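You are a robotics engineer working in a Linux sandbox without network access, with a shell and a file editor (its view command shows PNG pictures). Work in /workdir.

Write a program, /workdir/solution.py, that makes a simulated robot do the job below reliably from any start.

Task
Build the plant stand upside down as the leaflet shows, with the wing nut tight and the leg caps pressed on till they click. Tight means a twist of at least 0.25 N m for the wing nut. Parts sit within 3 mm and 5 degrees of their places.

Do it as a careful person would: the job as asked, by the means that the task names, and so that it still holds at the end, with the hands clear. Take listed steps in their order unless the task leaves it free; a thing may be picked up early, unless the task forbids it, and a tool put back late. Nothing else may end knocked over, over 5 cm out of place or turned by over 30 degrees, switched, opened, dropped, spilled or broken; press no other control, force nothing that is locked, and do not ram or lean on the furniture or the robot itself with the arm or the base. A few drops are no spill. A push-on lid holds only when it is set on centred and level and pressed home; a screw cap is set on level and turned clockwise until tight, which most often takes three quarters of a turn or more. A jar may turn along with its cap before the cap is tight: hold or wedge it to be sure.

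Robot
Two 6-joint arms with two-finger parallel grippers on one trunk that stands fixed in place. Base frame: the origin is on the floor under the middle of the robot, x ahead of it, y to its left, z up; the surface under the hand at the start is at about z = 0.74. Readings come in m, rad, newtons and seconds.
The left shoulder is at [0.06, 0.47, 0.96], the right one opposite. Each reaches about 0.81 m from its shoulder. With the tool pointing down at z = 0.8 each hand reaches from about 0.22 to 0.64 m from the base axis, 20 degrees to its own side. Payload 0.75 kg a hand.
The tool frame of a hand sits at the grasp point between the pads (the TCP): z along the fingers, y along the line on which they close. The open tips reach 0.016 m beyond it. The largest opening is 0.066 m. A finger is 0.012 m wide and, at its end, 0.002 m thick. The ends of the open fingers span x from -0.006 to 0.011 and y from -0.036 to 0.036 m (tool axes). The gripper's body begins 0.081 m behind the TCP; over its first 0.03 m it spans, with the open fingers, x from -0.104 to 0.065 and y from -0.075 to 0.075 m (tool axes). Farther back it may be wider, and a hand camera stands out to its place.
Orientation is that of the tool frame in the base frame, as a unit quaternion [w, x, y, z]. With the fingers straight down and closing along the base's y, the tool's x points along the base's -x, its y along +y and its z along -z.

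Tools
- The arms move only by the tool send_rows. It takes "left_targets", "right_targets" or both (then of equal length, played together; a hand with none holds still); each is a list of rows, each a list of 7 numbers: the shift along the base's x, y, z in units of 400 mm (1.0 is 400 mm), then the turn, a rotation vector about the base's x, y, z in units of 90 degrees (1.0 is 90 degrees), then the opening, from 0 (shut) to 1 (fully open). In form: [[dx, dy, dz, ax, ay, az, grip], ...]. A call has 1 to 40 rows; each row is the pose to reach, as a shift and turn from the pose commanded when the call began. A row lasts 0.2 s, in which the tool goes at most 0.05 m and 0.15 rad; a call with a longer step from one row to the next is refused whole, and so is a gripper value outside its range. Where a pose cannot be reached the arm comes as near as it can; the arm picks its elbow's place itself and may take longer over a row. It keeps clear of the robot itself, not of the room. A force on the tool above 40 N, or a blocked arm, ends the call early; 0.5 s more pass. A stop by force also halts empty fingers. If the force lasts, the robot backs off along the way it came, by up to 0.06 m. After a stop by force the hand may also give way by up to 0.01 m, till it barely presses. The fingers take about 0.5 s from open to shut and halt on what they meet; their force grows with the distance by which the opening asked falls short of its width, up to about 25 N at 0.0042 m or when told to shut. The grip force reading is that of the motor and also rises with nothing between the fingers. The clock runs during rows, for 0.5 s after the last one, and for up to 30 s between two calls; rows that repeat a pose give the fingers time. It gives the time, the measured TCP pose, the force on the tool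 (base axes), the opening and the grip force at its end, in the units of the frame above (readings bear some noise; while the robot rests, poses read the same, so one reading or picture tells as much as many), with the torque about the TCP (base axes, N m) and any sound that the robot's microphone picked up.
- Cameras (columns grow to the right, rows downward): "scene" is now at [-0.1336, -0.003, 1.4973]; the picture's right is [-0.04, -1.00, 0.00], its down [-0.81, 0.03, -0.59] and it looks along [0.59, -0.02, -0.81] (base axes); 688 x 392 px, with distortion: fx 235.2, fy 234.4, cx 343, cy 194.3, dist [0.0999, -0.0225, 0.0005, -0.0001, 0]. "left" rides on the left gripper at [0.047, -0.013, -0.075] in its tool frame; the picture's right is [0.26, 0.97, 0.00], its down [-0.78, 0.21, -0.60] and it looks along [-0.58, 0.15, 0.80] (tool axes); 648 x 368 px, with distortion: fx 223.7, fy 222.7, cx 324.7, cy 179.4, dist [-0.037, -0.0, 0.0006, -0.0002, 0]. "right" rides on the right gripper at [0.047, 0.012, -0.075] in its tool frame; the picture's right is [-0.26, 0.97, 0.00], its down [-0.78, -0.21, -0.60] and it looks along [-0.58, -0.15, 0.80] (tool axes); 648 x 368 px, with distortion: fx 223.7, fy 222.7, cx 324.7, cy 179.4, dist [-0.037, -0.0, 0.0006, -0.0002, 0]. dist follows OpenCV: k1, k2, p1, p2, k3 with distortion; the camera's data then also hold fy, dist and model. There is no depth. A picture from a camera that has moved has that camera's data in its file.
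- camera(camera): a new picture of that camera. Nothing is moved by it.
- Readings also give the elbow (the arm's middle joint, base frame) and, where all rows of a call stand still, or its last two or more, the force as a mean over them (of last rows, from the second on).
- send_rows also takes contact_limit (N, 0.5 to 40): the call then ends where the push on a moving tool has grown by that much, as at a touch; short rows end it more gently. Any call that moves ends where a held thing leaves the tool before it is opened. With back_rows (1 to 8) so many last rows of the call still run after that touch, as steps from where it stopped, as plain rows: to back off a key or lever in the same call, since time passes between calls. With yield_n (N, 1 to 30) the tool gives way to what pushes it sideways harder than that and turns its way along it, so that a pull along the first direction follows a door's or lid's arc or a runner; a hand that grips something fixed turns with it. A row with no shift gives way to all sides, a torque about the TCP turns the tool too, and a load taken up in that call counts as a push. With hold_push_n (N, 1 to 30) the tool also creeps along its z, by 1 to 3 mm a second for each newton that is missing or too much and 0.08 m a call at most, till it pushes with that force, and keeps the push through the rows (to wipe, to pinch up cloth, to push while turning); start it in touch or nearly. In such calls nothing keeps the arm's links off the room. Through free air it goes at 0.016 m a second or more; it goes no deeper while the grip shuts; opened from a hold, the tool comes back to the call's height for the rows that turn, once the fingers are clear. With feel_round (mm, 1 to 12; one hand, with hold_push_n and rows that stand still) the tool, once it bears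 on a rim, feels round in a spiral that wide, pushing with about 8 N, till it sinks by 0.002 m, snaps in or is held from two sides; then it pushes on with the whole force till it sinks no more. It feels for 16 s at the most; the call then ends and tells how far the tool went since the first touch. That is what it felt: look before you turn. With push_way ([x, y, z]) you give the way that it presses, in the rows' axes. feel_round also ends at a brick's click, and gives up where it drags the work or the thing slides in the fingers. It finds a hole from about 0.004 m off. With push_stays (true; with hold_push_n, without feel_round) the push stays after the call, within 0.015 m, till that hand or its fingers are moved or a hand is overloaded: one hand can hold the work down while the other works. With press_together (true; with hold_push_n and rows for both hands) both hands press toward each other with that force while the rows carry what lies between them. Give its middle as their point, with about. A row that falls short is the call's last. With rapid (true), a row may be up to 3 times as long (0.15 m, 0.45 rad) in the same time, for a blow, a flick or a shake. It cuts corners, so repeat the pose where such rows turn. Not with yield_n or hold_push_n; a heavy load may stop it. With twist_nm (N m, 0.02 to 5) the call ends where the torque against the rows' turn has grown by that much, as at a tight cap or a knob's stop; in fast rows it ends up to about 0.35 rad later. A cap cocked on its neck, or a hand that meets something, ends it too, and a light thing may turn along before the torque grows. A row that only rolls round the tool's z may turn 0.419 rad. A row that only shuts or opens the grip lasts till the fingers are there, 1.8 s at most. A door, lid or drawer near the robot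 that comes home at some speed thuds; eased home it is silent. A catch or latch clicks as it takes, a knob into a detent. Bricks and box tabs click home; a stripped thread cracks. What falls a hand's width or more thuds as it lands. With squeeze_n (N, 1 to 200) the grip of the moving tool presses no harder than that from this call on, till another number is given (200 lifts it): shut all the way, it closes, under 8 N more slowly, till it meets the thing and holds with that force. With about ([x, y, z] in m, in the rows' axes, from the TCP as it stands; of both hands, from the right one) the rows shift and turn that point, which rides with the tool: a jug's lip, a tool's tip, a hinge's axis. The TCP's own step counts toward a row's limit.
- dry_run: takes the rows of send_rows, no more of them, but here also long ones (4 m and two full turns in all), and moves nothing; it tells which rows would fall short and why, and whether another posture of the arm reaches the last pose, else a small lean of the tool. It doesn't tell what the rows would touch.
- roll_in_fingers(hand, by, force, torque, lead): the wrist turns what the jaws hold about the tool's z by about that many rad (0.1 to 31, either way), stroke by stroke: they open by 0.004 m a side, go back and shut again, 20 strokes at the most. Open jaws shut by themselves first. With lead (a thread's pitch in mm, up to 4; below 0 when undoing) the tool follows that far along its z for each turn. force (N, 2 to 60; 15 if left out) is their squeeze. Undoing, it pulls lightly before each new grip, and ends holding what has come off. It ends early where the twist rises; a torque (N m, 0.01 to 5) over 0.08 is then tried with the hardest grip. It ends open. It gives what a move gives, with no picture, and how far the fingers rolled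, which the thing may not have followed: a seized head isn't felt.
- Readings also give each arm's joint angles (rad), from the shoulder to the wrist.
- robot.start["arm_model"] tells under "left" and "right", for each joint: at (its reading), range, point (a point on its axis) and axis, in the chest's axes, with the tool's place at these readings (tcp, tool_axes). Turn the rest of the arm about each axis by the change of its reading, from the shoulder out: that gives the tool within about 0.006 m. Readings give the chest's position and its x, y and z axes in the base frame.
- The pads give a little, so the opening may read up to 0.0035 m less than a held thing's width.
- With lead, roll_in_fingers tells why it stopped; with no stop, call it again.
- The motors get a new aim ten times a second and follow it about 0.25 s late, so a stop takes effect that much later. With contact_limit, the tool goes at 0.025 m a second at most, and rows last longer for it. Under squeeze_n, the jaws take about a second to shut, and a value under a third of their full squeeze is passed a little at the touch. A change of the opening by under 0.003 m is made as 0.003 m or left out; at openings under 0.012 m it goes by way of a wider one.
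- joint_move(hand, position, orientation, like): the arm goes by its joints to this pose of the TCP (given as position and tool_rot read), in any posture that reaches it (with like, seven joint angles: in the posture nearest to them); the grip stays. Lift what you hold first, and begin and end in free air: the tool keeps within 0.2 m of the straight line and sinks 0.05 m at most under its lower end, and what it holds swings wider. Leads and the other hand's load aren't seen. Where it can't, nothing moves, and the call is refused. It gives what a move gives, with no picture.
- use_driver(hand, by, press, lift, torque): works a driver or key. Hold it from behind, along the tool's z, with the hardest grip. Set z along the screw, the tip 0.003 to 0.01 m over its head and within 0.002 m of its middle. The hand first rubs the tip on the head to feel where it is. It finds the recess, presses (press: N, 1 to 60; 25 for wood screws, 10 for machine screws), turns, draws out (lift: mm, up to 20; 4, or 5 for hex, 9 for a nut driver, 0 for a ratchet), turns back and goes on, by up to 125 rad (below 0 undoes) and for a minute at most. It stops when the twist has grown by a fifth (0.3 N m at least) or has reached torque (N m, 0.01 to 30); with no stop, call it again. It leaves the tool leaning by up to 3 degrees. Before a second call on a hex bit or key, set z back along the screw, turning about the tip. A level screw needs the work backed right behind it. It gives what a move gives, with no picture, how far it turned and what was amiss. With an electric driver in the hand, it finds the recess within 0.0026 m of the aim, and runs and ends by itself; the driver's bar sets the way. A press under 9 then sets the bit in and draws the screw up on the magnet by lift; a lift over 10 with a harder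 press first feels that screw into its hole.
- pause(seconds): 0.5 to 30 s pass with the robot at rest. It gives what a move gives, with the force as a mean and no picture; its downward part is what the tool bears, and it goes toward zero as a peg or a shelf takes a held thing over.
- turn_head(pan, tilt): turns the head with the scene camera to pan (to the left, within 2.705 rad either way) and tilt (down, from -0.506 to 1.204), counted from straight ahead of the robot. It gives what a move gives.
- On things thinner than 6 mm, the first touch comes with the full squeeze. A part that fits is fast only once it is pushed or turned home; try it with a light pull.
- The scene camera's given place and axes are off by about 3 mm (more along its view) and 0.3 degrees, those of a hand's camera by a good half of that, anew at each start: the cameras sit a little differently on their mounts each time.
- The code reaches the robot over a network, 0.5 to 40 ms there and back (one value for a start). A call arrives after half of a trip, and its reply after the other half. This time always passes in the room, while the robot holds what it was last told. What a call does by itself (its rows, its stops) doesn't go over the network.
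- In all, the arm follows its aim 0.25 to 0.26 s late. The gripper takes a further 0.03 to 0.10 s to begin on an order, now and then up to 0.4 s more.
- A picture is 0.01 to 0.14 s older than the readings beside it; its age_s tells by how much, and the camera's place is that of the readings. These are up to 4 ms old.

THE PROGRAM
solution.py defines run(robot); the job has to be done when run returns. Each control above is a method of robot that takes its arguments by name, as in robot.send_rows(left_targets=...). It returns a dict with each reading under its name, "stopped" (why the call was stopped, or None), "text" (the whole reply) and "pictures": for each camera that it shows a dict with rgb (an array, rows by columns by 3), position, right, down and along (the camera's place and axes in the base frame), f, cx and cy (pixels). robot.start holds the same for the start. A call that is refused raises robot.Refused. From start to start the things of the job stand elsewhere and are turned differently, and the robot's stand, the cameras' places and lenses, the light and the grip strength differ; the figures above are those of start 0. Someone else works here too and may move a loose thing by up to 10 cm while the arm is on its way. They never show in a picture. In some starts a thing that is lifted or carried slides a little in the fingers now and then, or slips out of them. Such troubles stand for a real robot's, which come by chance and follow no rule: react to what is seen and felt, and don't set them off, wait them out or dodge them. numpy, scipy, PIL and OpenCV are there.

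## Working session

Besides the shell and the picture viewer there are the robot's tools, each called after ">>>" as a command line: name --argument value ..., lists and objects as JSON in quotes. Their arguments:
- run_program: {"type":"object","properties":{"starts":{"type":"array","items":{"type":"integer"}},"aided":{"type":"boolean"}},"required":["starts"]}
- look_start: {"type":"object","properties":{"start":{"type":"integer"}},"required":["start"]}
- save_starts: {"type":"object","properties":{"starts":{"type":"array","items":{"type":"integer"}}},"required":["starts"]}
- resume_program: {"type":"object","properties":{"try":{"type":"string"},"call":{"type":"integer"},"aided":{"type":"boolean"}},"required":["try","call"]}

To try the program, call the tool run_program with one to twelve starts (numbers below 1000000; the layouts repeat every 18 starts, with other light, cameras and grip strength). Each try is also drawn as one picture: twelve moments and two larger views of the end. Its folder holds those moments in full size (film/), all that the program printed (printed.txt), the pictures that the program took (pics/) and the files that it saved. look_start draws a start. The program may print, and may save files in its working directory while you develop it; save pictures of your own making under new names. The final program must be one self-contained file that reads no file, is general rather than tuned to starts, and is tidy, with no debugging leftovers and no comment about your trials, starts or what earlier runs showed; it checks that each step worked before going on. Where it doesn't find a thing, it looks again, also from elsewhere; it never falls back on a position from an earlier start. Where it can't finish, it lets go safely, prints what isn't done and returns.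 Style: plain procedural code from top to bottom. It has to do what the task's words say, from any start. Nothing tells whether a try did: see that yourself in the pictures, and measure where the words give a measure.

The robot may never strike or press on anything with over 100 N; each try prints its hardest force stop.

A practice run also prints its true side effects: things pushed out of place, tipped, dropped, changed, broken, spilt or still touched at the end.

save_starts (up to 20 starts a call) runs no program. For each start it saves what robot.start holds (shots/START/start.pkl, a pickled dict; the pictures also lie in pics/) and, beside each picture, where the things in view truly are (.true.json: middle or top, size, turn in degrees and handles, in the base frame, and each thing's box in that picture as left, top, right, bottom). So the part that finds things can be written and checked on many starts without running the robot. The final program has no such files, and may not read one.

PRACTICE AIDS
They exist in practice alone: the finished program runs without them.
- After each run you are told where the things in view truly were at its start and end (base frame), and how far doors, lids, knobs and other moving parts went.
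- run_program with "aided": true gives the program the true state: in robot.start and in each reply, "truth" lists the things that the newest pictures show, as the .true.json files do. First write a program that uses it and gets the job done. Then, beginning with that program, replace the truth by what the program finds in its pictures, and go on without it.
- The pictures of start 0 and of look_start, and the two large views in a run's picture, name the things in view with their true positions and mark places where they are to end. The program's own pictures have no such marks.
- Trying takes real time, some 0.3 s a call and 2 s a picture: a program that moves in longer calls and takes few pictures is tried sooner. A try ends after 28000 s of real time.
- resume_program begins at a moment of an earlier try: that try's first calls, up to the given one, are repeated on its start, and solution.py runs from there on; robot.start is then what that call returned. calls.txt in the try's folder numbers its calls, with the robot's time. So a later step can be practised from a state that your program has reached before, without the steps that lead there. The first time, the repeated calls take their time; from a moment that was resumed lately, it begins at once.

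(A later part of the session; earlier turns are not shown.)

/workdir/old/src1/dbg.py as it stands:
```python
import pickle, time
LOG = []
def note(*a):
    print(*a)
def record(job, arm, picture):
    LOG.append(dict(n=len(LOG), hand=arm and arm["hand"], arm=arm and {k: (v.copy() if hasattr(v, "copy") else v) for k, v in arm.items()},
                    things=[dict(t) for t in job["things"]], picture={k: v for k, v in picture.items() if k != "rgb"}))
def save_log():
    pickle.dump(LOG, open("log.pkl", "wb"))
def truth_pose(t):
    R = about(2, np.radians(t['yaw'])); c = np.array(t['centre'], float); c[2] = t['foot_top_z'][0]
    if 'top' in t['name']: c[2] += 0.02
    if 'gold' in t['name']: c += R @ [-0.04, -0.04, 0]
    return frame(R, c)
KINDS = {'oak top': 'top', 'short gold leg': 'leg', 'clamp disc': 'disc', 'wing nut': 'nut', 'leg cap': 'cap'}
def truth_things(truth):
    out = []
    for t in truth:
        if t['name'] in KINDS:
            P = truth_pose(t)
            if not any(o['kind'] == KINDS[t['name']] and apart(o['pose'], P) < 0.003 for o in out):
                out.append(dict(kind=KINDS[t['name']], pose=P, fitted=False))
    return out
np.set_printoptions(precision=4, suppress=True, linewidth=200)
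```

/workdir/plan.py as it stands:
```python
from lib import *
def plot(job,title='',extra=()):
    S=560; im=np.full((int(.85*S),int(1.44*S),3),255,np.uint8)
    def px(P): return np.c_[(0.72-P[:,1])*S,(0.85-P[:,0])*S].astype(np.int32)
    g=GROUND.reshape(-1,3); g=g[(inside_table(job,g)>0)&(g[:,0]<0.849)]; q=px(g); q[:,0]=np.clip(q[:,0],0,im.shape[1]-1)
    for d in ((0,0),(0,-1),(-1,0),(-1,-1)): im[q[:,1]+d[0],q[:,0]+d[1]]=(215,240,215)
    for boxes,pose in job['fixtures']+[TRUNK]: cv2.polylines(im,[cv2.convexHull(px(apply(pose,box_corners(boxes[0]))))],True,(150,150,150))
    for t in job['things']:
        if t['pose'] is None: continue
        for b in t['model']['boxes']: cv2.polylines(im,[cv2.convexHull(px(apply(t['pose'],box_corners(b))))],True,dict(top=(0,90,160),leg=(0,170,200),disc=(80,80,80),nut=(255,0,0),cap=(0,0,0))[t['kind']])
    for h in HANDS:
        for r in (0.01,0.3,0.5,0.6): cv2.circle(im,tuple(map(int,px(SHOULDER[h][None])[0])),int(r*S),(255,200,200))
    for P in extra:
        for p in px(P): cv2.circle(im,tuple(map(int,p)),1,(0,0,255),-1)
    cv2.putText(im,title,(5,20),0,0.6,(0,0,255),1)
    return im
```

```bash
cd /workdir && cat src/p9_build.py
```

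```text
# ---------------------------------------------------------------- setting a part on the stand
# A seat is a part's pose in the frame of the top. The entry is the height above its seat at
# which a part first meets the pins, the stud or the post.

DISC_SEAT, NUT_SEAT, CAP_SEAT = PLATE_THICK, PLATE_THICK + HUB_HEIGHT, POST_HEIGHT - 0.0143
ENTRY = dict(leg=PIN_HEIGHT, disc=STUD_HEIGHT - DISC_SEAT, nut=STUD_HEIGHT - NUT_SEAT, cap=POST_HEIGHT - CAP_SEAT)
FOCUS = dict(leg=np.array([0.038, 0.038, 0.0]), disc=np.zeros(3), nut=np.zeros(3), cap=np.zeros(3))


def sight_error(view, model, pose, others, focus):
    """How well a fit in this view would place the focus sideways."""
    points, _, normals = visible_edges(view, model, pose, others)
    slopes = edge_slopes(view, pose, points, normals)
    spread = np.linalg.inv(slopes.T @ slopes + trust(0.005, 0.005, 0.003, 0.02, 0.02, 0.05))
    effect = np.c_[np.eye(3), np.cross(np.eye(3), focus).T][:2]
    return np.sqrt(np.trace(effect @ spread @ effect.T))


def seat_costs(job, arm, kind, seats, grasps):
    """What it costs to bring a part to each seat with each grasp."""
    top = job["top"]
    poses = (top["pose"] @ seats)[:, None] @ grasps
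    blocks = [(top["model"]["boxes"], top["pose"]), TRUNK] + job["fixtures"]
    costs = hand_costs(arm, blocks, poses.reshape(-1, 4, 4), WIDTH[kind]).reshape(poses.shape[:2])
    costs[~reachable(arm, shifted(poses, UP * (ENTRY[kind] + 0.018)), 0.01)] = np.inf
    if kind == "leg":
        view = dict(arm["lens"], blind=finger_mask(arm["lens"], arm["mount"], WIDTH[kind]))
        for k, j in zip(*np.nonzero(np.isfinite(costs))):
            torque = gravity_torque(arm["hand"], backward(arm["hand"], poses[k, j]), burden_of(kind, grasps[j]))[1]
            leg, stand = inverse(grasps[j] @ arm["mount"]), inverse(shifted(poses[k, j], UP * 0.016) @ arm["mount"]) @ top["pose"]
            error = np.hypot(sight_error(view, MODELS[kind], leg, (), FOCUS[kind]),
                             sight_error(view, top["model"], stand, [(MODELS[kind]["solids"], leg)], place_of(seats[k], FOCUS[kind])))
            costs[k, j] += error / 0.0004 + 1.2 * max(0, torque - SHOULDER_STRENGTH + 0.4)
            note("   option", j % 4, round(PITCHES[j // 4], 2), "torque", round(torque, 1), "sight", mm(error), round(costs[k, j], 2)) if VERBOSE else 0  #D
    return costs


def misfit(kind, place, pose):
    """Shift and turn of a part's focus away from its place."""
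    focus = frame(np.eye(3), FOCUS[kind])
    return difference(place @ focus, pose @ focus)


def sight_seat(job, arm, seat, model):
    """Where the held part belongs, as the hand camera sees it now. Round parts may keep their turn."""
    view, kind = hand_view(job, arm), arm["load"]["kind"]
    if not check_hold(job, arm, view):
        raise Setback("the %s does not sit well in the fingers" % kind)
    place = see_again(job, view, job["top"], model) @ seat
    return place @ upright(0, 0, 0, yaw_of(inverse(place) @ held_pose(arm))) if kind in ("disc", "nut") else place


def align(job, arm, seat, model, offset):
    """Steer the held part to just above its entry; gives its place."""
    kind = arm["load"]["kind"]
    arm["burden"] = burden_of(kind, inverse(arm["hold"]))
    for look in range(8):
        place = shifted(sight_seat(job, arm, seat, model), offset)
        above = shifted(place, UP * (ENTRY[kind] + 0.004))
        error = misfit(kind, above, held_pose(arm))
        note("  align", look, mm(error)) if VERBOSE else 0  #D
        if np.linalg.norm(error * (1, 1, 0.12, 0.012, 0.012, 0.05 if kind == "leg" else 0.015)) < 0.0006 + 0.0001 * look:
            note("  aligned", look, mm(error), "call", job["calls"])  #D
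            return place
        goal, focus = above @ inverse(arm["hold"]), place_of(arm["hold"], FOCUS[kind])
        if error[2] < -0.002:
            settle(job, arm, shifted(tool_pose(arm), -UP * error[2]), focus)
        settle(job, arm, goal, focus, 0.0005)
    raise Setback("the %s cannot be lined up with its place" % kind)


def bear_down(job, arm, goal, focus, push):
    """Move toward a goal while pushing down with this force."""
    mass, centre = burden_of(arm["load"]["kind"], inverse(arm["hold"]))
    arm["burden"] = (mass - push / 9.81, centre)
    steer(job, arm, goal, focus, free=False)


def sink(job, arm, place, height, hardest):
    """Lower the held part to this height over its place; where it sticks, push a little harder."""
    goal, focus, push = place @ inverse(arm["hold"]), place_of(arm["hold"], FOCUS[arm["load"]["kind"]]), 0
    now = (place_of(tool_pose(arm), focus) - place_of(goal, focus))[2]
    trace = []  #D
    while now > height + 0.0007 and push <= hardest:
        bear_down(job, arm, shifted(goal, UP * max(now - 0.003, height - 0.0015)), focus, push)
        before, now = now, (place_of(tool_pose(arm), focus) - place_of(goal, focus))[2]
        trace.append("%d:%.1f" % (push, 1000 * now))  #D
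        push = 0 if before - now > 0.0012 else push + 3
    note("  sink", *trace)  #D


def insert(job, arm, seat, model, depth):
    """Line the held part up and lower it till it is this deep in; if it lands on the rim, lift it and try again."""
    kind = arm["load"]["kind"]
    for trial in range(5):
        offset = 0.0007 * about(2, 2.1 * trial)[:, 0] * (trial > 1)
        place = align(job, arm, seat, model, offset)
        sink(job, arm, place, ENTRY[kind] - depth - 0.002, 6 if kind != "nut" else 3)
        place = sight_seat(job, arm, seat, model)
        error = misfit(kind, place, held_pose(arm))
        note("  in", mm(error))  #D
        if error[2] < ENTRY[kind] - depth and np.hypot(*error[:2]) < 0.0015 and np.hypot(*error[3:5]) < 0.06:
            return place
    raise Setback("the %s does not go on" % kind)


def bring(job, arm, kind, seats, grasps, more_costs=0):
    """Fetch a part and carry it over one of these seats, which is returned."""
    costs = seat_costs(job, arm, kind, seats, grasps) + more_costs
    grasp = fetch(job, arm, kind, grasps, costs.min(0), job["top"]["pose"] @ seats[0])
    seat = seats[costs[:, grasp].argmin()]
    goal = shifted(job["top"]["pose"] @ seat, UP * (ENTRY[kind] + 0.017)) @ inverse(arm["hold"])
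    note(" bring", arm["hand"], kind, "cost", round(costs[:, grasp].min(), 2), "torque", round(gravity_torque(arm["hand"], backward(arm["hand"], goal), arm["burden"])[1], 1), "r", round(np.linalg.norm((goal[:3, 3] - SHOULDER[arm["hand"]])[:2]), 3))  #D
    if kind != "leg" or apart(held_pose(arm), job["top"]["pose"] @ seat) > 0.015:
        travel(job, arm, goal)
    return seat


def build_in(job, thing, seat):
    job["things"] = [other for other in job["things"] if other is not thing]
    job["top"]["model"] = joined_model(job["top"]["model"], placed_model(thing["model"], seat))
    job["built"].append((thing["kind"], seat))


def inspect(job, arm, thing, seat):
    """Look how far the part that was let go is from its seat."""
    view, kind = hand_view(job, arm), thing["kind"]
    stand = see_again(job, view, job["top"])
    fit = max((fit_resting(job, view, thing, pose, 2) for pose in (stand @ seat, thing["pose"])), key=merit)
    note(" inspect", kind, fit["count"], round(fit["share"], 2), mm(misfit(kind, stand @ seat, fit["pose"])), "call", job["calls"])  #D
    if not convincing(fit):
        thing["dropped"] = True
        lose(thing)
        raise Setback("the %s is not in its place" % kind)
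    thing["pose"] = fit["pose"]
    return misfit(kind, stand @ seat, fit["pose"])


def confirm(job, arm, thing, seat):
    error = inspect(job, arm, thing, seat)
    if np.abs(error[:3]).max() > 0.0022 or np.hypot(*error[3:5]) > 0.045:
        raise Setback("the %s is not right down" % thing["kind"])
    build_in(job, thing, seat)


# ---------------------------------------------------------------- getting ready

def get_bearings(job):
    """Find the table and all parts, and calibrate both arms."""
    if job["table"] is None or job["top"]["pose"] is None:
        view = scene_view(job)
        find_table(job, view)
        find_fixtures(job, view)
        find_things(job, view, ("top", "leg", "disc"))
    find_missing(job, ["top"])
    for hand in HANDS:
        if not job[hand]["calibrated"]:
            calibrate_arm(job, job[hand])
    find_missing(job, list(PATCHES))


def share_out(top_pose):
    """Hand, seat and reach for each corner: two to an arm, the farther one first."""
    reach = {hand: [np.linalg.norm(((top_pose @ seat)[:3, 3] - SHOULDER[hand])[:2]) for seat in SEATS] for hand in HANDS}
    order = np.argsort(np.subtract(reach["left"], reach["right"]))
    return [(hand, SEATS[k], reach[hand][k]) for hand, corners in zip(HANDS, (order[:2], order[2:]))
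            for k in sorted(corners, key=lambda k: -reach[hand][k])]


def site_cost(job, pose, spare):
    """The longest reach to a corner, if the top is on the table and the left hand can stand upright over the stud."""
    over_stud = frame(pointing_down(0), pose[:3, 3] + UP * 0.065)
    wrist = backward("left", over_stud)[2] - job["left"]["offsets"][2]
    if wrist < JOINT_LOW[2] + 0.04 + 10 * spare or inside_table(job, apply(pose, box_corners(MODELS["top"]["boxes"][0]))).min() < spare - 0.025:
        return np.inf
    return max(0.53, *[reach for _, _, reach in share_out(pose)])


def swept(way):
    """The room that the top takes along a way through these poses."""
    return [surroundings(nudged(start, difference(start, end) * share), TOP_HALF)
            for start, end in zip(way, way[1:]) for share in np.linspace(0, 1, 2 + int(apart(start, end) / 0.025))]


def in_the_way(job, way):
    things = [thing for thing in job["things"] if thing is not job["top"] and thing["pose"] is not None and thing["pose"][2, 3] < TABLE + 0.015]
    points = np.array([apply(thing["pose"], np.resize(thing["model"]["points"], MODELS["leg"]["points"].shape)) for thing in things])
    return [thing for thing, gap in zip(things, clearance(swept(way), points)) if gap < 0.01] if things else []


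def best_way(job, immovable):
    """A straight or angled way for the top to a good site, with few things to clear off; None if it may stay."""
    start = job["top"]["pose"]
    sites = [upright(x, y, start[2, 3], yaw_of(start)) for x in np.arange(0.35, 0.52, 0.01) for y in np.arange(-0.04, 0.15, 0.01)]
    costs = np.array([site_cost(job, site, 0.012) + 0.05 * apart(site, start) for site in sites])
    best = site_cost(job, start, 0) - (0.06 if job["built"] else 0.018), None
    for k in np.argsort(costs)[:80]:
        shift = (sites[k] - start)[:3, 3]
        for bends in ([], [shifted(start, shift * (1, 0, 0))], [shifted(start, shift * (0, 1, 0))]):
            way, cost = [start] + bends + [sites[k]], costs[k] + 0.002 * len(bends)
            if cost < best[0]:
                cost += sum(np.inf if any(thing is other for other in immovable) else 0.008 for thing in in_the_way(job, way))
                best = min(best, (cost, way), key=lambda option: option[0])
    if np.isinf(best[0]):
        raise Setback("the way for the top cannot be cleared")
    return best[1]


def place_top(job):
    """Draw the top by its stud to where both arms can work on it."""
    top, immovable = job["top"], []
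    for _ in range(10):
        find_missing(job, ["top"])
        way = best_way(job, immovable)
        if way is None:
            return
        blockers = in_the_way(job, way)
        note("site", way[-1][:2, 3], len(way), round(site_cost(job, way[-1], 0.012), 3), "now", round(site_cost(job, top["pose"], 0), 3), [thing["kind"] for thing in blockers])  #D
        if blockers:
            if not any(put_aside(job, thing, swept(way) + [surroundings(way[-1], TOP_HALF + 0.04)]) for thing in blockers):
                immovable += blockers[:1]
            continue
        costs = [pick_costs(job, job[hand], top, GRASPS["top"])
                 + sum(hand_costs(job[hand], obstacles(job, [top]), pose @ GRASPS["top"], WIDTH["top"]) for pose in way[1:]) for hand in HANDS]
        if np.isinf(costs).all():
            clear_round(job, nearer_arm(job, top["pose"][:3, 3]), top)
            continue
        which, grasp = np.unravel_index(np.argmin(costs), np.shape(costs))
        arm = job[HANDS[which]]
        take_hold(job, arm, top, GRASPS["top"][grasp])
        for pose in way[1:]:
            slide(job, arm, pose)
        let_go(job, arm)
        see_again(job, hand_view(job, arm), top)
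    raise Setback("the top does not stay in its place")


def share_caps(job):
    """Give the left arm two caps while the bare top can serve to pass them over."""
    left, grasps = job["left"], GRASPS["cap"][np.abs(GRASPS["cap"][:, 2, 2]) > 0.999]
    for _ in range(8):
        take_stock(job, ["top", "cap"])
        caps = sorted(loose(job, "cap"), key=lambda cap: reach_to(left, cap))[:2]
        far = [cap for cap in caps if pick_costs(job, left, cap, GRASPS["cap"]).min() > 0.8 and reach_to(left, cap) > 0.55]
        near = [cap for cap in caps if reach_to(left, cap) > 0.55 or clearance(by_stand(job, 0.04), cap["pose"][None, None, :3, 3])[0] < 0.01]
        if far:
            if not relocate(job, job["right"], far[0], left, GRASPS["cap"][np.abs(GRASPS["cap"][:, 2, 2]) > 0.98]):
                make_ready(job, job["right"], far[0], grasps)
        elif near:
            if not relocate(job, left, near[0], left, grasps, by_stand(job, 0.04)):
                make_ready(job, left, near[0], grasps)
        else:
            return
    raise Setback("the caps cannot be shared out")


# ---------------------------------------------------------------- the steps of the leaflet

def next_corner(job, kind):
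    """The arm and the leg's seat at the next corner that lacks a part of this kind."""
    done = [seat for built, seat in job["built"] if built == kind]
    return next((job[hand], seat) for hand, seat, _ in share_out(job["top"]["pose"]) if all(apart(seat, other) > 0.01 for other in done))


def fit_leg(job):
    place_top(job)
    arm, seat = next_corner(job, "leg")
    bring(job, arm, "leg", seat[None], GRASPS["leg"])
    leg = arm["load"]
    sink(job, arm, insert(job, arm, seat, None, 0.003), 0, 6)
    let_go(job, arm)
    confirm(job, arm, leg, seat)


def fit_disc(job):
    place_top(job)
    arm, grasps = job["left"], GRASPS["disc"][np.abs(GRASPS["disc"][:, 2, 2]) > 0.95]
    seat = bring(job, arm, "disc", upright(0, 0, DISC_SEAT, ALL_ROUND), grasps)
    disc = arm["load"]
    sink(job, arm, insert(job, arm, seat, None, 0.004), 0, 6)
    let_go(job, arm)
    confirm(job, arm, disc, upright(0, 0, DISC_SEAT))


def roll(job, arm, angle):
    """Turn the wrist alone to this angle. The nut shifts a little in the fingers, which may stop the call."""
    try:
        send_aims(job, arm, [np.r_[arm["aim"][:5], angle]])
    except Setback as setback:
        note("  roll", setback, arm["opening"])  #D
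        if arm["opening"] < 0.012:
            raise


def start_nut(job, arm):
    """Set the nut on the stud, give it nearly a turn, and try with a light pull whether the thread has taken."""
    seats = upright(0, 0, NUT_SEAT, np.arange(48) * np.pi / 24)
    rolls = backward("left", (job["top"]["pose"] @ seats)[:, None] @ SCREWING_GRASPS)[..., 5] - arm["offsets"][5]
    seat = bring(job, arm, "nut", seats, SCREWING_GRASPS, np.abs(rolls + 2.7))
    for _ in range(3):
        insert(job, arm, seat, None, -0.0012)
        arm["burden"] = (-0.25, TIP)
        follow(job, arm, [true_joints(arm)], free=False)
        for _ in range(3):
            if arm["joints"][5] < 2.7:
                roll(job, arm, 2.9)
        height, arm["burden"] = tool_pose(arm)[2, 3], (0.25, TIP)
        steer(job, arm, shifted(tool_pose(arm), UP * 0.003), TIP, free=False)
        note("  pull", mm(tool_pose(arm)[2, 3] - height), "op", arm["opening"])  #D
        if not holding(arm) and arm["opening"] < 0.012:
            raise Setback("the nut has slipped")
        if tool_pose(arm)[2, 3] < height + 0.0025:
            arm["load"].update(pose=levelled(held_pose(arm), TABLE + TOP_THICK + STUD_HEIGHT - 0.001), threaded=True)
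            arm.update(load=None, burden=NO_BURDEN)
            follow(job, arm, [true_joints(arm)], free=False)
            return
        raise_load(job, arm, 0.006)
        roll(job, arm, -2.7)
    raise Setback("the thread does not take")


def sight_nut(job, arm, nut):
    """The nut's pose on the stud and its height over its seat."""
    view = hand_view(job, arm)
    stand, back = see_again(job, view, job["top"]), inverse(view["pose"])
    height = (inverse(job["top"]["pose"]) @ nut["pose"])[2, 3]
    prior, others = trust(0.0003, 0.0003, 0.002, 0.005, 0.005, 0.3), neighbours(job, view, nut)
    trials = sweep(view, nut["model"], stand @ upright(0, 0, np.clip(height, NUT_SEAT, STUD_HEIGHT)), 0.003, ALL_ROUND / 2)[:3]
    fit = max((refine(view, nut["model"], back @ stand @ upright(0, 0, height + more, yaw_of(inverse(stand) @ trial)), prior, others)
               for trial in trials for more in (0.001, -0.002)), key=merit)
    if not convincing(fit):
        raise Setback("the nut is not to be seen on the stud")
    nut["pose"] = job["top"]["pose"] @ inverse(stand) @ view["pose"] @ fit["pose"]
    note("  nut", fit["count"], round(fit["share"], 2), mm((inverse(stand) @ view["pose"] @ fit["pose"])[:3, 3] - UP * NUT_SEAT), end=" ")  #D
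    return view["pose"] @ fit["pose"], (inverse(stand) @ view["pose"] @ fit["pose"])[2, 3] - NUT_SEAT


def fit_nut(job):
    """Run the nut down in half turns, the last ones in small steps, till the wrist feels it tight."""
    arm, nut = job["left"], next(thing for thing in job["things"] if thing["kind"] == "nut")
    if not nut["threaded"]:
        place_top(job)
        start_nut(job, arm)
    else:
        set_opening(job, arm, FULL_OPENING)
        travel(job, arm, backed(min(nut["pose"] @ SCREWING_GRASPS, key=lambda pose: abs(backward("left", pose)[5])), HOVER))
    for _ in range(24):
        set_opening(job, arm, FULL_OPENING)
        if arm["joints"][5] > 0:
            roll(job, arm, -0.5)
        seen, height = sight_nut(job, arm, nut)
        goals = seen @ SCREWING_GRASPS
        rolls = backward("left", goals)[:, 5] - arm["offsets"][5]
        first = np.argmin(rolls + 10 * (rolls < -2.9))
        goal = shifted(goals[first], UP * 0.002)
        roll(job, arm, rolls[first])
        if np.linalg.norm((goal - tool_pose(arm))[:3, 3]) > 0.008:
            glide(job, arm, goal)
        settle(job, arm, goal, TIP * (0, 0, 1), 0.0007)
        set_opening(job, arm, 0)
        note("q5", round(arm["joints"][5], 2), "op", arm["opening"], end=" ")  #D
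        while arm["opening"] < 0.026 and arm["aim"][5] < 2.85 and arm["twist"] < 0.5:
            roll(job, arm, min(2.9, arm["aim"][5] + (np.clip((0.53 - arm["twist"]) / 1.6, 0.05, 0.3) if height < 0.002 else 6)))
            note("%.2f/%.2f/%.1f" % (arm["joints"][5], arm["twist"], 1000 * arm["opening"]), end=" ") if arm["twist"] > 0.14 or height > 0.002 else 0  #D
        note()  #D
        if arm["twist"] >= 0.5:
            follow(job, arm, [true_joints(arm)], free=False)
            set_opening(job, arm, FULL_OPENING)
            if sight_nut(job, arm, nut)[1] < 0.0015:
                glide(job, arm, backed(tool_pose(arm), HOVER))
                build_in(job, nut, inverse(job["top"]["pose"]) @ nut["pose"])
                return
    raise Setback("the nut does not get tight")


def press(job, arm, pushes):
    """Push straight down, harder and harder, till the click is heard."""
    for push in pushes:
        if "snap" not in job["heard"]:
            arm["burden"] = (-push / 9.81, TIP)
            steer(job, arm, shifted(tool_pose(arm), -UP * 0.002), TIP, free=False)
            note("  press", push, mm(place_of(tool_pose(arm), TIP)), arm["force"], job["heard"])  #D


def press_with_tips(job, arm, cap):
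    """Press a cap that sits loose on its post with the shut fingertips."""
    goal = cap["pose"] @ upright(0, 0, CAP_HEIGHT) @ frame(inverse(cap["pose"])[:3, :3] @ tool_pose(arm)[:3, :3], np.zeros(3)) @ frame(np.eye(3), -TIP)
    set_opening(job, arm, 0.008)
    glide(job, arm, shifted(goal, UP * 0.005))
    settle(job, arm, shifted(goal, UP * 0.005))
    press(job, arm, (3, 3, 6, 10, 15, 20, 24, 28, 32))
    arm["burden"] = NO_BURDEN
    glide(job, arm, backed(tool_pose(arm), HOVER))


def fit_cap(job):
    find_missing(job, ["top"])
    arm, corner = next_corner(job, "cap")
    model = joined_model(job["top"]["model"], dict(placed_model(MODELS["leg"], corner), solids=[], boxes=[]))
    seat = bring(job, arm, "cap", corner @ upright(0, 0, CAP_SEAT, QUARTERS), GRASPS["cap"])
    cap, job["heard"] = arm["load"], ""
    try:
        sink(job, arm, insert(job, arm, seat, model, 0.004), 0, 3)
        press(job, arm, (10, 15, 20, 24, 28))
        let_go(job, arm)
        if "snap" not in job["heard"]:
            inspect(job, arm, cap, seat)
            press_with_tips(job, arm, cap)
    except Setback:
        if "snap" not in job["heard"]:
            raise
        arm["load"] = None
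    error = inspect(job, arm, cap, seat) if "snap" not in job["heard"] else np.zeros(6)
    note("  cap", mm(inspect(job, arm, cap, seat)))  #D
    if np.abs(error[:3]).max() > 0.001:
        raise Setback("the cap has not clicked")
    build_in(job, cap, seat)


# ---------------------------------------------------------------- the whole job

def put_back(job, arm):
    """Set down what the hand holds, on a free spot if there is one."""
    thing = arm["load"]
    if thing is job["top"] or held_pose(arm)[2, 3] < TABLE + 0.004:
        return let_go(job, arm)
    if job["top"]["pose"] is not None:
        raise_load(job, arm, 0.015)
    thing["pose"] = held_pose(arm)
    plan = choose_spot(job, arm, thing, inverse(arm["hold"])[None], np.zeros(1), np.eye(4), arm, GRASPS["cap"][:0], by_stand(job))
    if plan and not arm["stuck"]:
        arm["stuck"] = True
        set_down(job, arm, plan[1])
    else:
        sink(job, arm, shifted(held_pose(arm), UP * (TABLE - held_pose(arm)[2, 3])), 0, 6)
        let_go(job, arm)
        thing["dropped"] = True
    arm["stuck"] = False


def look_below(job, arm):
    """What has slipped out may lie right below the fingers, on its seat even; if not, it has to be looked for."""
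    thing, pose = arm["load"], held_pose(arm)
    thing.update(dropped=thing is not job["top"], pose=pose)
    lose(thing)
    arm.update(load=None, burden=NO_BURDEN, stuck=False)
    open_and_leave(job, arm)
    view = hand_view(job, arm)
    fit = max((fit_resting(job, view, thing, shifted(pose, -UP * fall), 3) for fall in np.arange(0, 0.04, 0.006)), key=merit)
    note("  below", fit["count"], round(fit["share"], 2), mm(difference(pose, fit["pose"])))  #D
    if convincing(fit) and fit["share"] > 0.75 and (thing["kind"] != "cap" or fit["pose"][2, 3] > TABLE + POST_HEIGHT):
        thing["pose"] = at_rest(job, thing, fit["pose"])


def free_hands(job):
    """After a setback: set down what is still held, and note what has slipped out."""
    for hand in HANDS:
        arm = job[hand]
        if arm["load"] and holding(arm):
            put_back(job, arm)
        elif arm["load"]:
            look_below(job, arm)
        elif arm["grip"] == 0:
            arm["burden"] = NO_BURDEN
            open_and_leave(job, arm)


def attempt(job, step):
    """Take a step up to eight times; gives what stood in its way the last time, or None."""
    trouble = None
    for _ in range(8):
        note("==", step.__name__, "call", job["calls"], "t", round(time.process_time())); keep_state(job, step)  #D
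        try:
            free_hands(job)
            step(job)
            return None
        except Setback as setback:
            trouble = setback
            note("SETBACK", setback, "call", job["calls"]); TROUBLES.append("%s %d: %s" % (step.__name__, job["calls"], setback))  #D
    return trouble


def withdraw(job):
    free_hands(job)
    for hand in HANDS:
        park(job, job[hand])


def begin(robot):
    kinds = ["top"] + 4 * ["leg"] + ["disc", "nut"] + 4 * ["cap"]
    things = [{"kind": kind, "model": MODELS[kind], "pose": None, "last place": np.array([0.4, 0.0, TABLE]),
               "seen before": False, "dropped": False, "threaded": False} for kind in kinds]
    job = dict(robot=robot, things=things, top=things[0], built=[], table=None, fixtures=[], heard="", chance=np.random.default_rng(0))
    for hand in HANDS:
        job[hand] = dict(hand=hand, offsets=np.zeros(6), bias=np.zeros((2, 6)), mount=CAMERA_MOUNT[hand], calibrated=False,
                         parked=False, stuck=False, grip=1.0, width=0.0, load=None, hold=None, burden=NO_BURDEN)
    take_readings(job, robot.start)
    for hand in HANDS:
        calibrate_mount(job[hand], robot.start["pictures"][hand])
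        take_charge(job, job[hand])
    return job


STEPS = ([("finding the parts", get_bearings), ("placing the top", place_top), ("sharing out the caps", share_caps)]
         + 4 * [("a leg", fit_leg)] + [("the disc", fit_disc), ("the wing nut", fit_nut)] + 4 * [("a cap", fit_cap)])


def run(robot):
    job = begin(robot)
    robot.turn_head(pan=0.0, tilt=0.95)
    job["calls"] += 1  #D
    for k, (_, step) in enumerate(STEPS):
        trouble = attempt(job, step)
        if trouble:
            print("Stopped, because %s. Not done: %s." % (trouble, ", ".join(name for name, _ in STEPS[k:])))
            break
    else:
        print("The stand is built.")
    attempt(job, withdraw)
```

View /workdir/v/fail19.png

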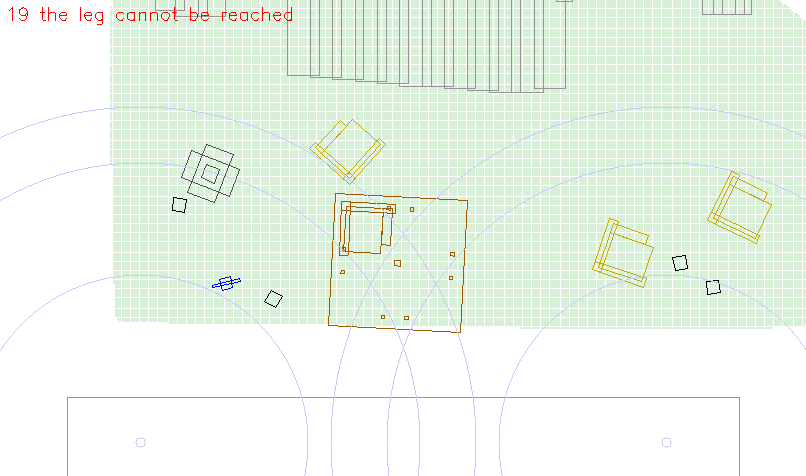

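```bash
cd /workdir && cat fake.py && cat src/dbg.py src/xrun.py build.py
```

```text
"""Planner check without the robot: perfect tracking and perfect sight."""
import sys,time,lib,traceback
from lib import *
from sv import surveys
from plan import plot
S=surveys()
class Robot:
    class Refused(Exception): pass
    def turn_head(self,**k): pass
def setup(s):
    d=S[s]; st=pickle.load(open(f'shots/{s%18}/start.pkl','rb'))
    robot=Robot(); robot.start=st
    lib.take_charge=lambda job,arm: arm.update(aim=arm['joints'])
    lib.note=lambda *a,**k: None
    job=begin(robot); v=make_view(d['picture']); find_table(job,v); find_fixtures(job,v)
    T=truth_things(d['start']+d['truth'])
    for t in job['things']:
        c=[u for u in T if u['kind']==t['kind']]
        if c: t['pose']=c[0]['pose']; T=[u for u in T if u is not c[0]]
        else: t['pose']=upright(0.3,-0.5,0.74); print('missing',t['kind'])
    def follow(job,arm,track,pace=0,free=True):
        q=np.vstack([true_joints(arm),np.array(track)])
        if arm['load'] and arm['burden'][0]>0.3 and free:
            back=np.minimum(np.diff(q[:,1]),0)@overloaded(arm['hand'],q[:-1],arm['burden'])
            if back<-0.012: print('   HEAVY BACK',round(back,3))
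        arm['joints']=q[-1].copy(); job['calls']+=1
        if not free and arm['load'] and arm['burden'][0]<-0.9: job['heard']+='snap'
    def set_opening(job,arm,o):
        arm['grip']=min(1,o/.066); arm['opening']=min(o,.066) if o else arm['width']-0.001
    lib.follow=follow; lib.set_opening=set_opening
    lib.hand_view=lambda job,arm: None
    lib.see_again=lambda job,view,thing,model=None: thing['pose']
    lib.check_hold=lambda job,arm,view: True
    lib.inspect=lambda *a: np.zeros(6)
    lib.confirm=lambda job,arm,thing,seat,model=None: build_in(job,thing,seat)
    def nut(job):
        arm=job['left']; seats = upright(0, 0, NUT_SEAT, np.arange(48) * np.pi / 24)
        rolls = backward("left", (job["top"]["pose"] @ seats)[:, None] @ SCREWING_GRASPS)[..., 5]
        seat = bring(job, arm, "nut", seats, SCREWING_GRASPS, np.abs(rolls + 2.7)); n=arm['load']; let_go(job,arm); build_in(job,n,seat)
    def note(*a,**k):
        if str(a[0]).strip() in KEEP: print(*a,**k)
    lib.note=note
    return job,nut
KEEP=('relocate','drag','SETBACK','site','bring','tight way')
if __name__=='__main__':
    for s in map(int,sys.argv[1:]):
        print('#',s); t0=time.time(); job,nut=setup(s)
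        for name,step in STEPS[1:]:
            try: (nut if step is fit_nut else step)(job)
            except Setback as e: print('FAILED',name,e,[f.name for f in traceback.extract_tb(e.__traceback__)]); lib.NOTES[0]=1; pickle.dump({k:v for k,v in job.items() if k!='robot'},open(f'v/fail{s}.pkl','wb')); cv2.imwrite(f'v/fail{s}.png',plot(job,f'{s} {e}')); break
        print('time',round(time.time()-t0),'calls',job['calls'])
import pickle, time
LOG, LAGS, VERBOSE = [], [], False
TROUBLES, NOTES = [], [None]
def note(*a, **k):
    print(*a, **k, file=NOTES[0], flush=True)
def keep_state(job, step):
    if NOTES[0]:
        st = {k: v for k, v in job.items() if k != "robot"}
        st["things"] = [light(t) for t in job["things"]]; st["top"] = None
        for h in HANDS:
            a = job[h]
            st[h] = dict(a, lens={k: v for k, v in a["lens"].items() if k in ("focal", "centre", "dist")}, load=next((i for i, t in enumerate(job["things"]) if t is a["load"]), None))
        pickle.dump((step.__name__, st), open("state_%04d.pkl" % job["calls"], "wb"))
def revive(robot, st):
    job = dict(st, robot=robot)
    job["things"] = [dict(t, model=MODELS[t["kind"]]) for t in st["things"]]; job["top"] = job["things"][0]
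    for kind, seat in job["built"]: job["top"]["model"] = joined_model(job["top"]["model"], placed_model(MODELS[kind], seat))
    for h in HANDS:
        job[h] = dict(st[h], load=None if st[h]["load"] is None else job["things"][st[h]["load"]], lens=dict(st[h]["lens"], blind=np.zeros((368, 648), bool)))
    return job
def mm(x): return (np.array(x)*1000).round(1)
def light(t): return {k: v for k, v in t.items() if k != "model"}
def record(job, arm, picture):
    a = arm and {k: (light(v) if k == "load" and v else v) for k, v in arm.items() if k != "lens"}
    LOG.append(dict(n=len(LOG), call=job.get("calls"), hand=arm and arm["hand"], arm=a, things=[light(t) for t in job["things"]], built=list(job.get("built", [])),
                    table=job.get("table"), fixtures=job["fixtures"], picture={k: v for k, v in picture.items() if k != "rgb"}))
    job["calls"] = job.get("calls", -1) + 1
def save_log():
    pickle.dump(LOG, open("log.pkl", "wb")); pickle.dump(LAGS, open("lags.pkl", "wb"))
def truth_pose(t):
    R = about(2, np.radians(t['yaw'])); c = np.array(t['centre'], float); c[2] = t['foot_top_z'][0]
    if 'top' in t['name']: c[2] += 0.02
    if 'gold' in t['name']: c += R @ [-0.04, -0.04, 0]
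    return frame(R, c)
KINDS = {'oak top': 'top', 'short gold leg': 'leg', 'clamp disc': 'disc', 'wing nut': 'nut', 'leg cap': 'cap'}
def truth_things(truth):
    out = []
    for t in truth:
        if t['name'] in KINDS:
            P = truth_pose(t)
            if not any(o['kind'] == KINDS[t['name']] and apart(o['pose'], P) < 0.003 for o in out):
                out.append(dict(kind=KINDS[t['name']], pose=P, model=MODELS[KINDS[t['name']]]))
    return out
np.set_printoptions(precision=4, suppress=True, linewidth=200)

_run = run
def run(robot):
    NOTES[0] = open("notes.txt", "w")
    try:
        _run(robot)
    finally:
        save_log(); print(len(TROUBLES), "setbacks")
import sys,glob
main=sys.argv[1] if len(sys.argv)>1 else None
parts=sorted(glob.glob('/workdir/src/p*.py'))
txt=''.join(open(p).read() for p in parts)
if main=='final':
    txt=''.join(l for l in txt.splitlines(True) if not l.rstrip().endswith('#D'))
else:
    txt+=open('/workdir/src/dbg.py').read()
    open('/workdir/lib.py','w').write(txt)
    for m in sys.argv[1:]: txt+=open(f'/workdir/src/{m}.py').read()
open('/workdir/solution.py','w').write(txt)
compile(txt,'solution.py','exec')
```

```bash
cd /workdir && cat src/p4_motion.py src/p5_ways.py
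```

```text
# ---------------------------------------------------------------- moving an arm
# "offsets" turn the joint readings into true angles. Gravity and friction leave each joint
# short of its aim, so the aim leads by as much; "bias" is what experience adds to that for
# either way of turning. "burden" is a mass at a place in the tool frame, below zero for a push.

LINK_MASSES = (0.53, 0.54, 0.21)
FRICTION = np.array([2.6, 11.3, 6.0, 1.9, 3.4, 3.0]) * 1e-3
LOAD_FRICTION = np.array([0.0, 1.8, 0.4, 0.6, 0.3, 0.0]) * 1e-3
SOFTNESS = np.array([23.0, 5.3, 3.1, 17.7, 8.1, 84.0]) * 1e-3
SHOULDER_STRENGTH = 8.3
NO_BURDEN = (0.0, np.zeros(3))


class Setback(Exception):
    """A step did not work and has to be taken up afresh."""


def take_readings(job, reply):
    """The joint angles are coarse, so they are touched up to agree with the tool's position."""
    for hand in HANDS:
        joints = np.delete(reply[hand + "_joint angles"], 2) * JOINT_SIGNS[hand]
        places = forward(hand, varied(joints))[:, :3, 3]
        slopes = (places[1:] - places[0]) / 1e-4
        touch_up = slopes @ np.linalg.solve(slopes.T @ slopes + 0.05 * np.eye(3), reply[hand + "_position"] - places[0])
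        job[hand].update(joints=joints + np.clip(touch_up, -0.0015, 0.0015), opening=reply[hand + "_opening"],
                         twist=abs(reply[hand + "_wrist_torque"][2]))
        job[hand].update(force=np.array(reply.get(hand + "_mean force", reply[hand + "_ft_force"])), torque=np.array(reply[hand + "_wrist_torque"]), raw=joints)  #D
    job["heard"] += "".join(line for line in reply["text"].splitlines() if line.startswith("heard"))
    job["calls"] = job.get("calls", -1) + 1  #D
    for line in reply["text"].split("\n"):  #D
        if not line.startswith(("time", "left_", "right_", "left joints", "right joints", "chest", "head", "stops so far")): note("TEXT", line)  #D


def true_joints(arm):
    return arm["joints"] + arm["offsets"]


def tool_pose(arm):
    return forward(arm["hand"], true_joints(arm))


def gravity_torque(hand, joints, burden):
    joints = varied(joints)
    poses = forward(hand, joints)
    moment = (LINK_MASSES[0] * UPPER_ARM * np.cos(joints[..., 1] + ELBOW_BEND) + LINK_MASSES[1] * wrist_of(poses)[..., 2]
              + LINK_MASSES[2] * poses[..., 2, 3] + burden[0] * place_of(poses, burden[1])[..., 2])
    return 9.81 * (moment[..., :1] - moment[..., 1:]) / 1e-4


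def overloaded(hand, joints, burden):
    """Whether the shoulder is too weak to rise in this posture; it can still hold and sink."""
    return gravity_torque(hand, joints, burden)[..., 1] > SHOULDER_STRENGTH


def aim_for(arm, joints, sides):
    """The aim that brings the joints to these true angles from the given sides, or rests them there."""
    torque = gravity_torque(arm["hand"], joints, arm["burden"])
    down, up = arm["bias"]
    aim = (joints - arm["offsets"] - SOFTNESS * torque + (up + down) / 2
           + sides * (FRICTION + LOAD_FRICTION * np.abs(torque) + (up - down) / 2))
    return np.clip(aim, JOINT_LOW - 0.02, JOINT_HIGH + 0.025)


def take_charge(job, arm):
    """Command the arm to stay where it is, so that its aim is known."""
    aim, hand = aim_for(arm, true_joints(arm), 0), arm["hand"]
    pose = forward(hand, aim)
    try:
        take_readings(job, job["robot"].joint_move(
            hand=hand, position=pose[:3, 3].tolist(), like=np.insert(aim * JOINT_SIGNS[hand], 2, 0).tolist(),
            orientation=np.roll(Rotation.from_matrix(pose[:3, :3]).as_quat(), 1).tolist()))
        arm["aim"] = aim
    except job["robot"].Refused as refusal:
        note("REFUSED", refusal)  #D
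        arm["aim"] = arm["joints"]


def send_aims(job, arm, aims, pace=0.025):
    """Run the arm through these joint aims, at most pace metres a row."""
    hand, track = arm["hand"], [arm["aim"]]
    for aim in aims:
        step = difference(*forward(hand, np.array([track[-1], aim])))
        count = int(1 + max(np.linalg.norm(step[:3]) / pace, np.linalg.norm(step[3:]) / 0.12, np.abs(aim - track[-1]).max() / 0.14))
        track += list(np.linspace(track[-1], aim, count + 1)[1:])
    for first in range(1, len(track), 40):
        part = np.array(track[first:first + 40])
        origin, poses = forward(hand, arm["aim"]), forward(hand, part)
        rows = np.c_[(poses[:, :3, 3] - origin[:3, 3]) / 0.4, rotation_vector(poses[:, :3, :3] @ origin[:3, :3].T) / (np.pi / 2),
                     np.full(len(part), arm["grip"])]
        reply = job["robot"].send_rows(**{hand + "_targets": rows.tolist()})
        take_readings(job, reply)
        arm["aim"] = part[-1]
        if reply["stopped"]:
            if arm["opening"] < 0.004:
                arm["burden"] = NO_BURDEN
            take_charge(job, arm)
            raise Setback("the %s arm was stopped: %s" % (hand, reply["stopped"]))


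def follow(job, arm, track, pace=0.025, free=True):
    """Move through these true joint angles and rest there. A joint that starts or turns back
    first takes up its slack. A move through free air improves the bias."""
    last, sides, aims = true_joints(arm), np.zeros(6), []
    for joints in track:
        ways = np.where(np.abs(joints - last) > 4e-4, np.sign(joints - last), sides)
        if not aims or np.any(ways[1:3] != sides[1:3]):
            aims.append(aim_for(arm, last, ways))
        aims.append(aim_for(arm, joints, ways))
        last, sides = joints, ways
    send_aims(job, arm, aims + aims[-1:] * 2 + [aim_for(arm, last, 0)], pace)
    short = last - true_joints(arm)
    if free and np.abs(short).max() > 0.05:
        note("short", short)  #D
        take_charge(job, arm)
        raise Setback("the %s arm fell short of its goal" % arm["hand"])
    if free:
        arm["bias"] = np.clip(arm["bias"] + 0.5 * np.clip(short, -0.008, 0.008) * [sides < 0, sides > 0], -0.015, 0.015)
    LAGS.append((arm["hand"], arm["burden"][0], free, len(track), sides, short))  #D


def glide(job, arm, goal, pace=0.02, free=True):
    """Move the tool in a straight line."""
    start = tool_pose(arm)
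    step = difference(start, goal)
    count = int(1 + max(np.linalg.norm(step[:3]) / 0.012, np.linalg.norm(step[3:]) / 0.1))
    track = backward(arm["hand"], np.array([nudged(start, step * share) for share in np.linspace(0, 1, count + 1)[1:]]))
    if np.abs(np.diff(np.vstack([true_joints(arm), track]), axis=0)).max() > 1:
        raise Setback("the %s wrist would have to turn over" % arm["hand"])
    follow(job, arm, np.clip(track, JOINT_LOW + arm["offsets"], JOINT_HIGH + arm["offsets"]), pace, free)


def steer(job, arm, goal, focus, height_spread=0.0006, tilt_spread=0.008, free=True):
    """One small move that brings the focus (tool frame) to its goal with as few joints as will do."""
    hand, joints = arm["hand"], true_joints(arm)
    poses = forward(hand, varied(joints))
    errors = np.c_[place_of(goal, focus) - place_of(poses, focus), rotation_vector(goal[:3, :3] @ np.swapaxes(poses[:, :3, :3], 1, 2))]
    errors /= (0.0002, 0.0002, height_spread, tilt_spread, tilt_spread, 0.003)
    slopes = (errors[0] - errors[1:]).T / 1e-4
    spreads = np.array([0.02, 0.012, 0.03, 0.02, 0.04, 0.08])
    while True:
        step = np.linalg.solve(slopes.T @ slopes + trust(*spreads), slopes.T @ errors[0])
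        worth = np.abs(step) / 0.0008
        worth[(arm["joints"] + step < JOINT_LOW - 0.01) & (step < 0)] = 0
        if step[1] < 0 and overloaded(hand, joints, arm["burden"]):
            worth[1] = 0
        worth[spreads < 1e-6] = 1
        if worth.min() >= 1:
            break
        spreads[worth.argmin()] = 1e-7
    follow(job, arm, [joints + step], 0.02, free)


def settle(job, arm, goal, focus=TIP, within=0.001, free=True):
    """Close in on a pose by the joint readings."""
    for _ in range(4):
        pose = tool_pose(arm)
        error, turn = place_of(goal, focus) - place_of(pose, focus), rotation_vector(goal[:3, :3] @ pose[:3, :3].T)
        if np.linalg.norm(error * (1, 1, 0.4)) < within and np.linalg.norm(turn * (1, 1, 5)) < 30 * within:
            break
        steer(job, arm, goal, focus, free=free)


def set_opening(job, arm, opening):
    grip = min(1.0, opening / FULL_OPENING)
    if grip != arm["grip"]:
        arm["grip"] = grip
        send_aims(job, arm, [arm["aim"]] * 4)


# ---------------------------------------------------------------- keeping clear
# A block is a list of boxes with a pose.

TRUNK = ([(-0.3, 0.14, -0.6, 0.6, 0.0, 0.95)], np.eye(4))


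def obstacles(job, without=()):
    things = [thing for thing in job["things"] if thing["pose"] is not None and all(thing is not other for other in without)]
    return [(thing["model"]["boxes"], thing["pose"]) for thing in things] + job["fixtures"] + [TRUNK]


def clearance(blocks, points):
    """For each set of points (sets, points, 3), the distance to the nearest box, up to 5 cm."""
    gap = np.full(len(points), 0.05)
    low, high = points.min(1) - 0.05, points.max(1) + 0.05
    for boxes, pose in blocks:
        boxes = np.array(boxes)
        first, last = boxes[:, ::2].min(0), boxes[:, 1::2].max(0)
        middle, half = place_of(pose, (first + last) / 2), np.abs(pose[:3, :3]) @ (last - first) / 2
        sets = np.flatnonzero(np.all((high > middle - half) & (low < middle + half), axis=1))
        local = apply(inverse(pose), points[sets])
        near = np.all((local > first - 0.05) & (local < last + 0.05), axis=-1)
        local, distance = local[near], 0.05
        for box in boxes:
            outside = np.maximum(box[::2] - local, local - box[1::2])
            distance = np.minimum(distance, np.linalg.norm(np.maximum(outside, 0), axis=1) + np.minimum(outside.max(1), 0))
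        np.minimum.at(gap, sets[np.nonzero(near)[0]], distance)
    return gap


def room(blocks, poses, points):
    """Clearance of points that ride with the tool, from the table too."""
    placed = apply(poses, points)
    return np.minimum(clearance(blocks, placed), placed[..., 2].min(1) - TABLE)


def hand_points(arm):
    points = gripper_points(max(arm["opening"], arm["grip"] * FULL_OPENING))
    return np.vstack([points, apply(arm["hold"], arm["load"]["model"]["points"])]) if arm["load"] else points


def route(arm, start, goal, height, side, timing):
    """Joint angles along a way that rises, swings round the shoulder by a point to one side, and sinks."""
    hand, shoulder = arm["hand"], SHOULDER[arm["hand"]]
    ends = forward(hand, np.array([start, goal]))[:, :3, 3] - shoulder
    share = np.linspace(0, 1, 25)
    across = np.interp(share, (0.12, 0.88), (0, 1))
    bearing = np.interp(across, (0, 1), np.arctan2(ends[:, 1], ends[:, 0]))
    places = np.interp(across, (0, 1), np.hypot(ends[:, 0], ends[:, 1]))[:, None] * about(2, bearing)[..., 0]
    places += np.interp(across, (0, 0.4, 0.6, 1), (0, 1, 1, 0))[:, None] * side
    if height < 0:
        places[:, 2] = np.interp(share, (0.2, 0.45, 0.55, 0.8), (ends[0, 2], *[ends[:, 2].min()] * 2, ends[1, 2]))
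    else:
        places[:, 2] = np.interp(share, (0, 0.12, 0.88, 1), (ends[0, 2], *[ends[:, 2].max() + height] * 2, ends[1, 2]))
    axes = forward(hand, start + np.interp(share, timing, (0, 1))[:, None] * (goal - start))[:, :3, :3]
    wrists = places - HAND_LENGTH * axes[..., 2]
    longest = np.linalg.norm(wrist_of(forward(hand, JOINT_LOW + arm["offsets"])) - shoulder)
    radius = np.linalg.norm(wrists[:, :2], axis=1)
    wrists[:, :2] *= (np.clip(radius, 0.2, np.sqrt(np.maximum(longest ** 2 - wrists[:, 2] ** 2, 0.04))) / radius)[:, None]
    track = backward(hand, frame(axes, shoulder + wrists + HAND_LENGTH * axes[..., 2]))
    track[0], track[-1] = start, goal
    return track


def drivable(arm, track):
    readings, steps = track[1:-1] - arm["offsets"], np.diff(track, axis=0)
    if np.abs(steps).max() > 1.6 or np.any((readings < JOINT_LOW - 0.02) | (readings > JOINT_HIGH + 0.02)):
        return False
    return arm["burden"][0] < 0.3 or np.minimum(steps[:, 1], 0) @ overloaded(arm["hand"], track[:-1], arm["burden"]) > -0.012


def find_way(job, arm, goal):
    """The cheapest way with room to spare, or else the roomiest, with the share of room it lacks. A load is carried low."""
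    hand, blocks, points = arm["hand"], obstacles(job, [arm["load"]]), hand_points(arm)
    start, end = true_joints(arm), backward(hand, goal)
    sides = [np.zeros(3)] + [reach * about(2, angle)[:, 0] for reach in (0.06, 0.13) for angle in np.arange(8) * np.pi / 4]
    options = [(max(height, -0.01) * (3 if arm["load"] else 0.3) + np.linalg.norm(side) + 0.01 * k, height, side, timing)
               for height in (-1, 0, 0.015, 0.035, 0.07, 0.11, 0.15, 0.2) for side in sides
               for k, timing in enumerate([(0.12, 0.88), (0.42, 0.58), (0.12, 0.4), (0.6, 0.88)])]
    ends = room(blocks, forward(hand, np.array([start, end])), points)
    best = (-0.75, None)
    for _, height, side, timing in sorted(options, key=lambda option: option[0]):
        track = route(arm, start, end, height, side, timing)
        if not drivable(arm, track):
            continue
        for count in (9, 25, 97):
            steps = np.linspace(0, len(track) - 1, count)
            poses = forward(hand, np.array([np.interp(steps, np.arange(len(track)), joint) for joint in track.T]).T)
            gone = np.linalg.norm(poses[:, None, :3] - poses[[0, -1], :3], axis=2) @ (0.05, 0.05, 0.05, 1)
            wanted = np.minimum((ends - 0.003 + 0.15 * gone).min(1), 0.012 if arm["load"] else 0.025)
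            spare = ((room(blocks, poses, points) - wanted) / np.maximum(wanted, 0.008)).min()
            if spare <= best[0]:
                break
        else:
            best = (spare, track)
            if spare >= 0:
                break
    if best[0] < 0: note("tight way", hand, round(best[0], 2))  #D
    return best


def travel(job, arm, goal):
    """Go to a pose round whatever is in the way, with the other arm parked."""
    if not job[OTHER_HAND[arm["hand"]]]["parked"]:
        park(job, job[OTHER_HAND[arm["hand"]]])
    spare, track = find_way(job, arm, goal)
    if spare < -0.3 and not arm["load"] and not arm["parked"]:
        park(job, arm)
        spare, track = find_way(job, arm, goal)
    drive(job, arm, track)


def drive(job, arm, track):
    if track is None:
        raise Setback("there is no free way for the %s arm" % arm["hand"])
    kept = [track[0]]
    for joints in track[1:-1]:
        if np.abs(joints - kept[-1]).max() > 0.02:
            kept.append(joints)
    arm["parked"] = False
    follow(job, arm, kept[1:] + [track[-1]], 0.025 if arm["load"] else 0.04)


def park(job, arm):
    """Fold the arm beside its shoulder, out of the scene camera's view."""
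    if not arm["parked"]:
        outward = np.sign(SHOULDER[arm["hand"]][1]) * 0.55
        goal = frame(pointing_down(outward), SHOULDER[arm["hand"]] + about(2, outward) @ (0.25, 0, 0.06))
        drive(job, arm, find_way(job, arm, goal)[1])
        arm["parked"] = True
```

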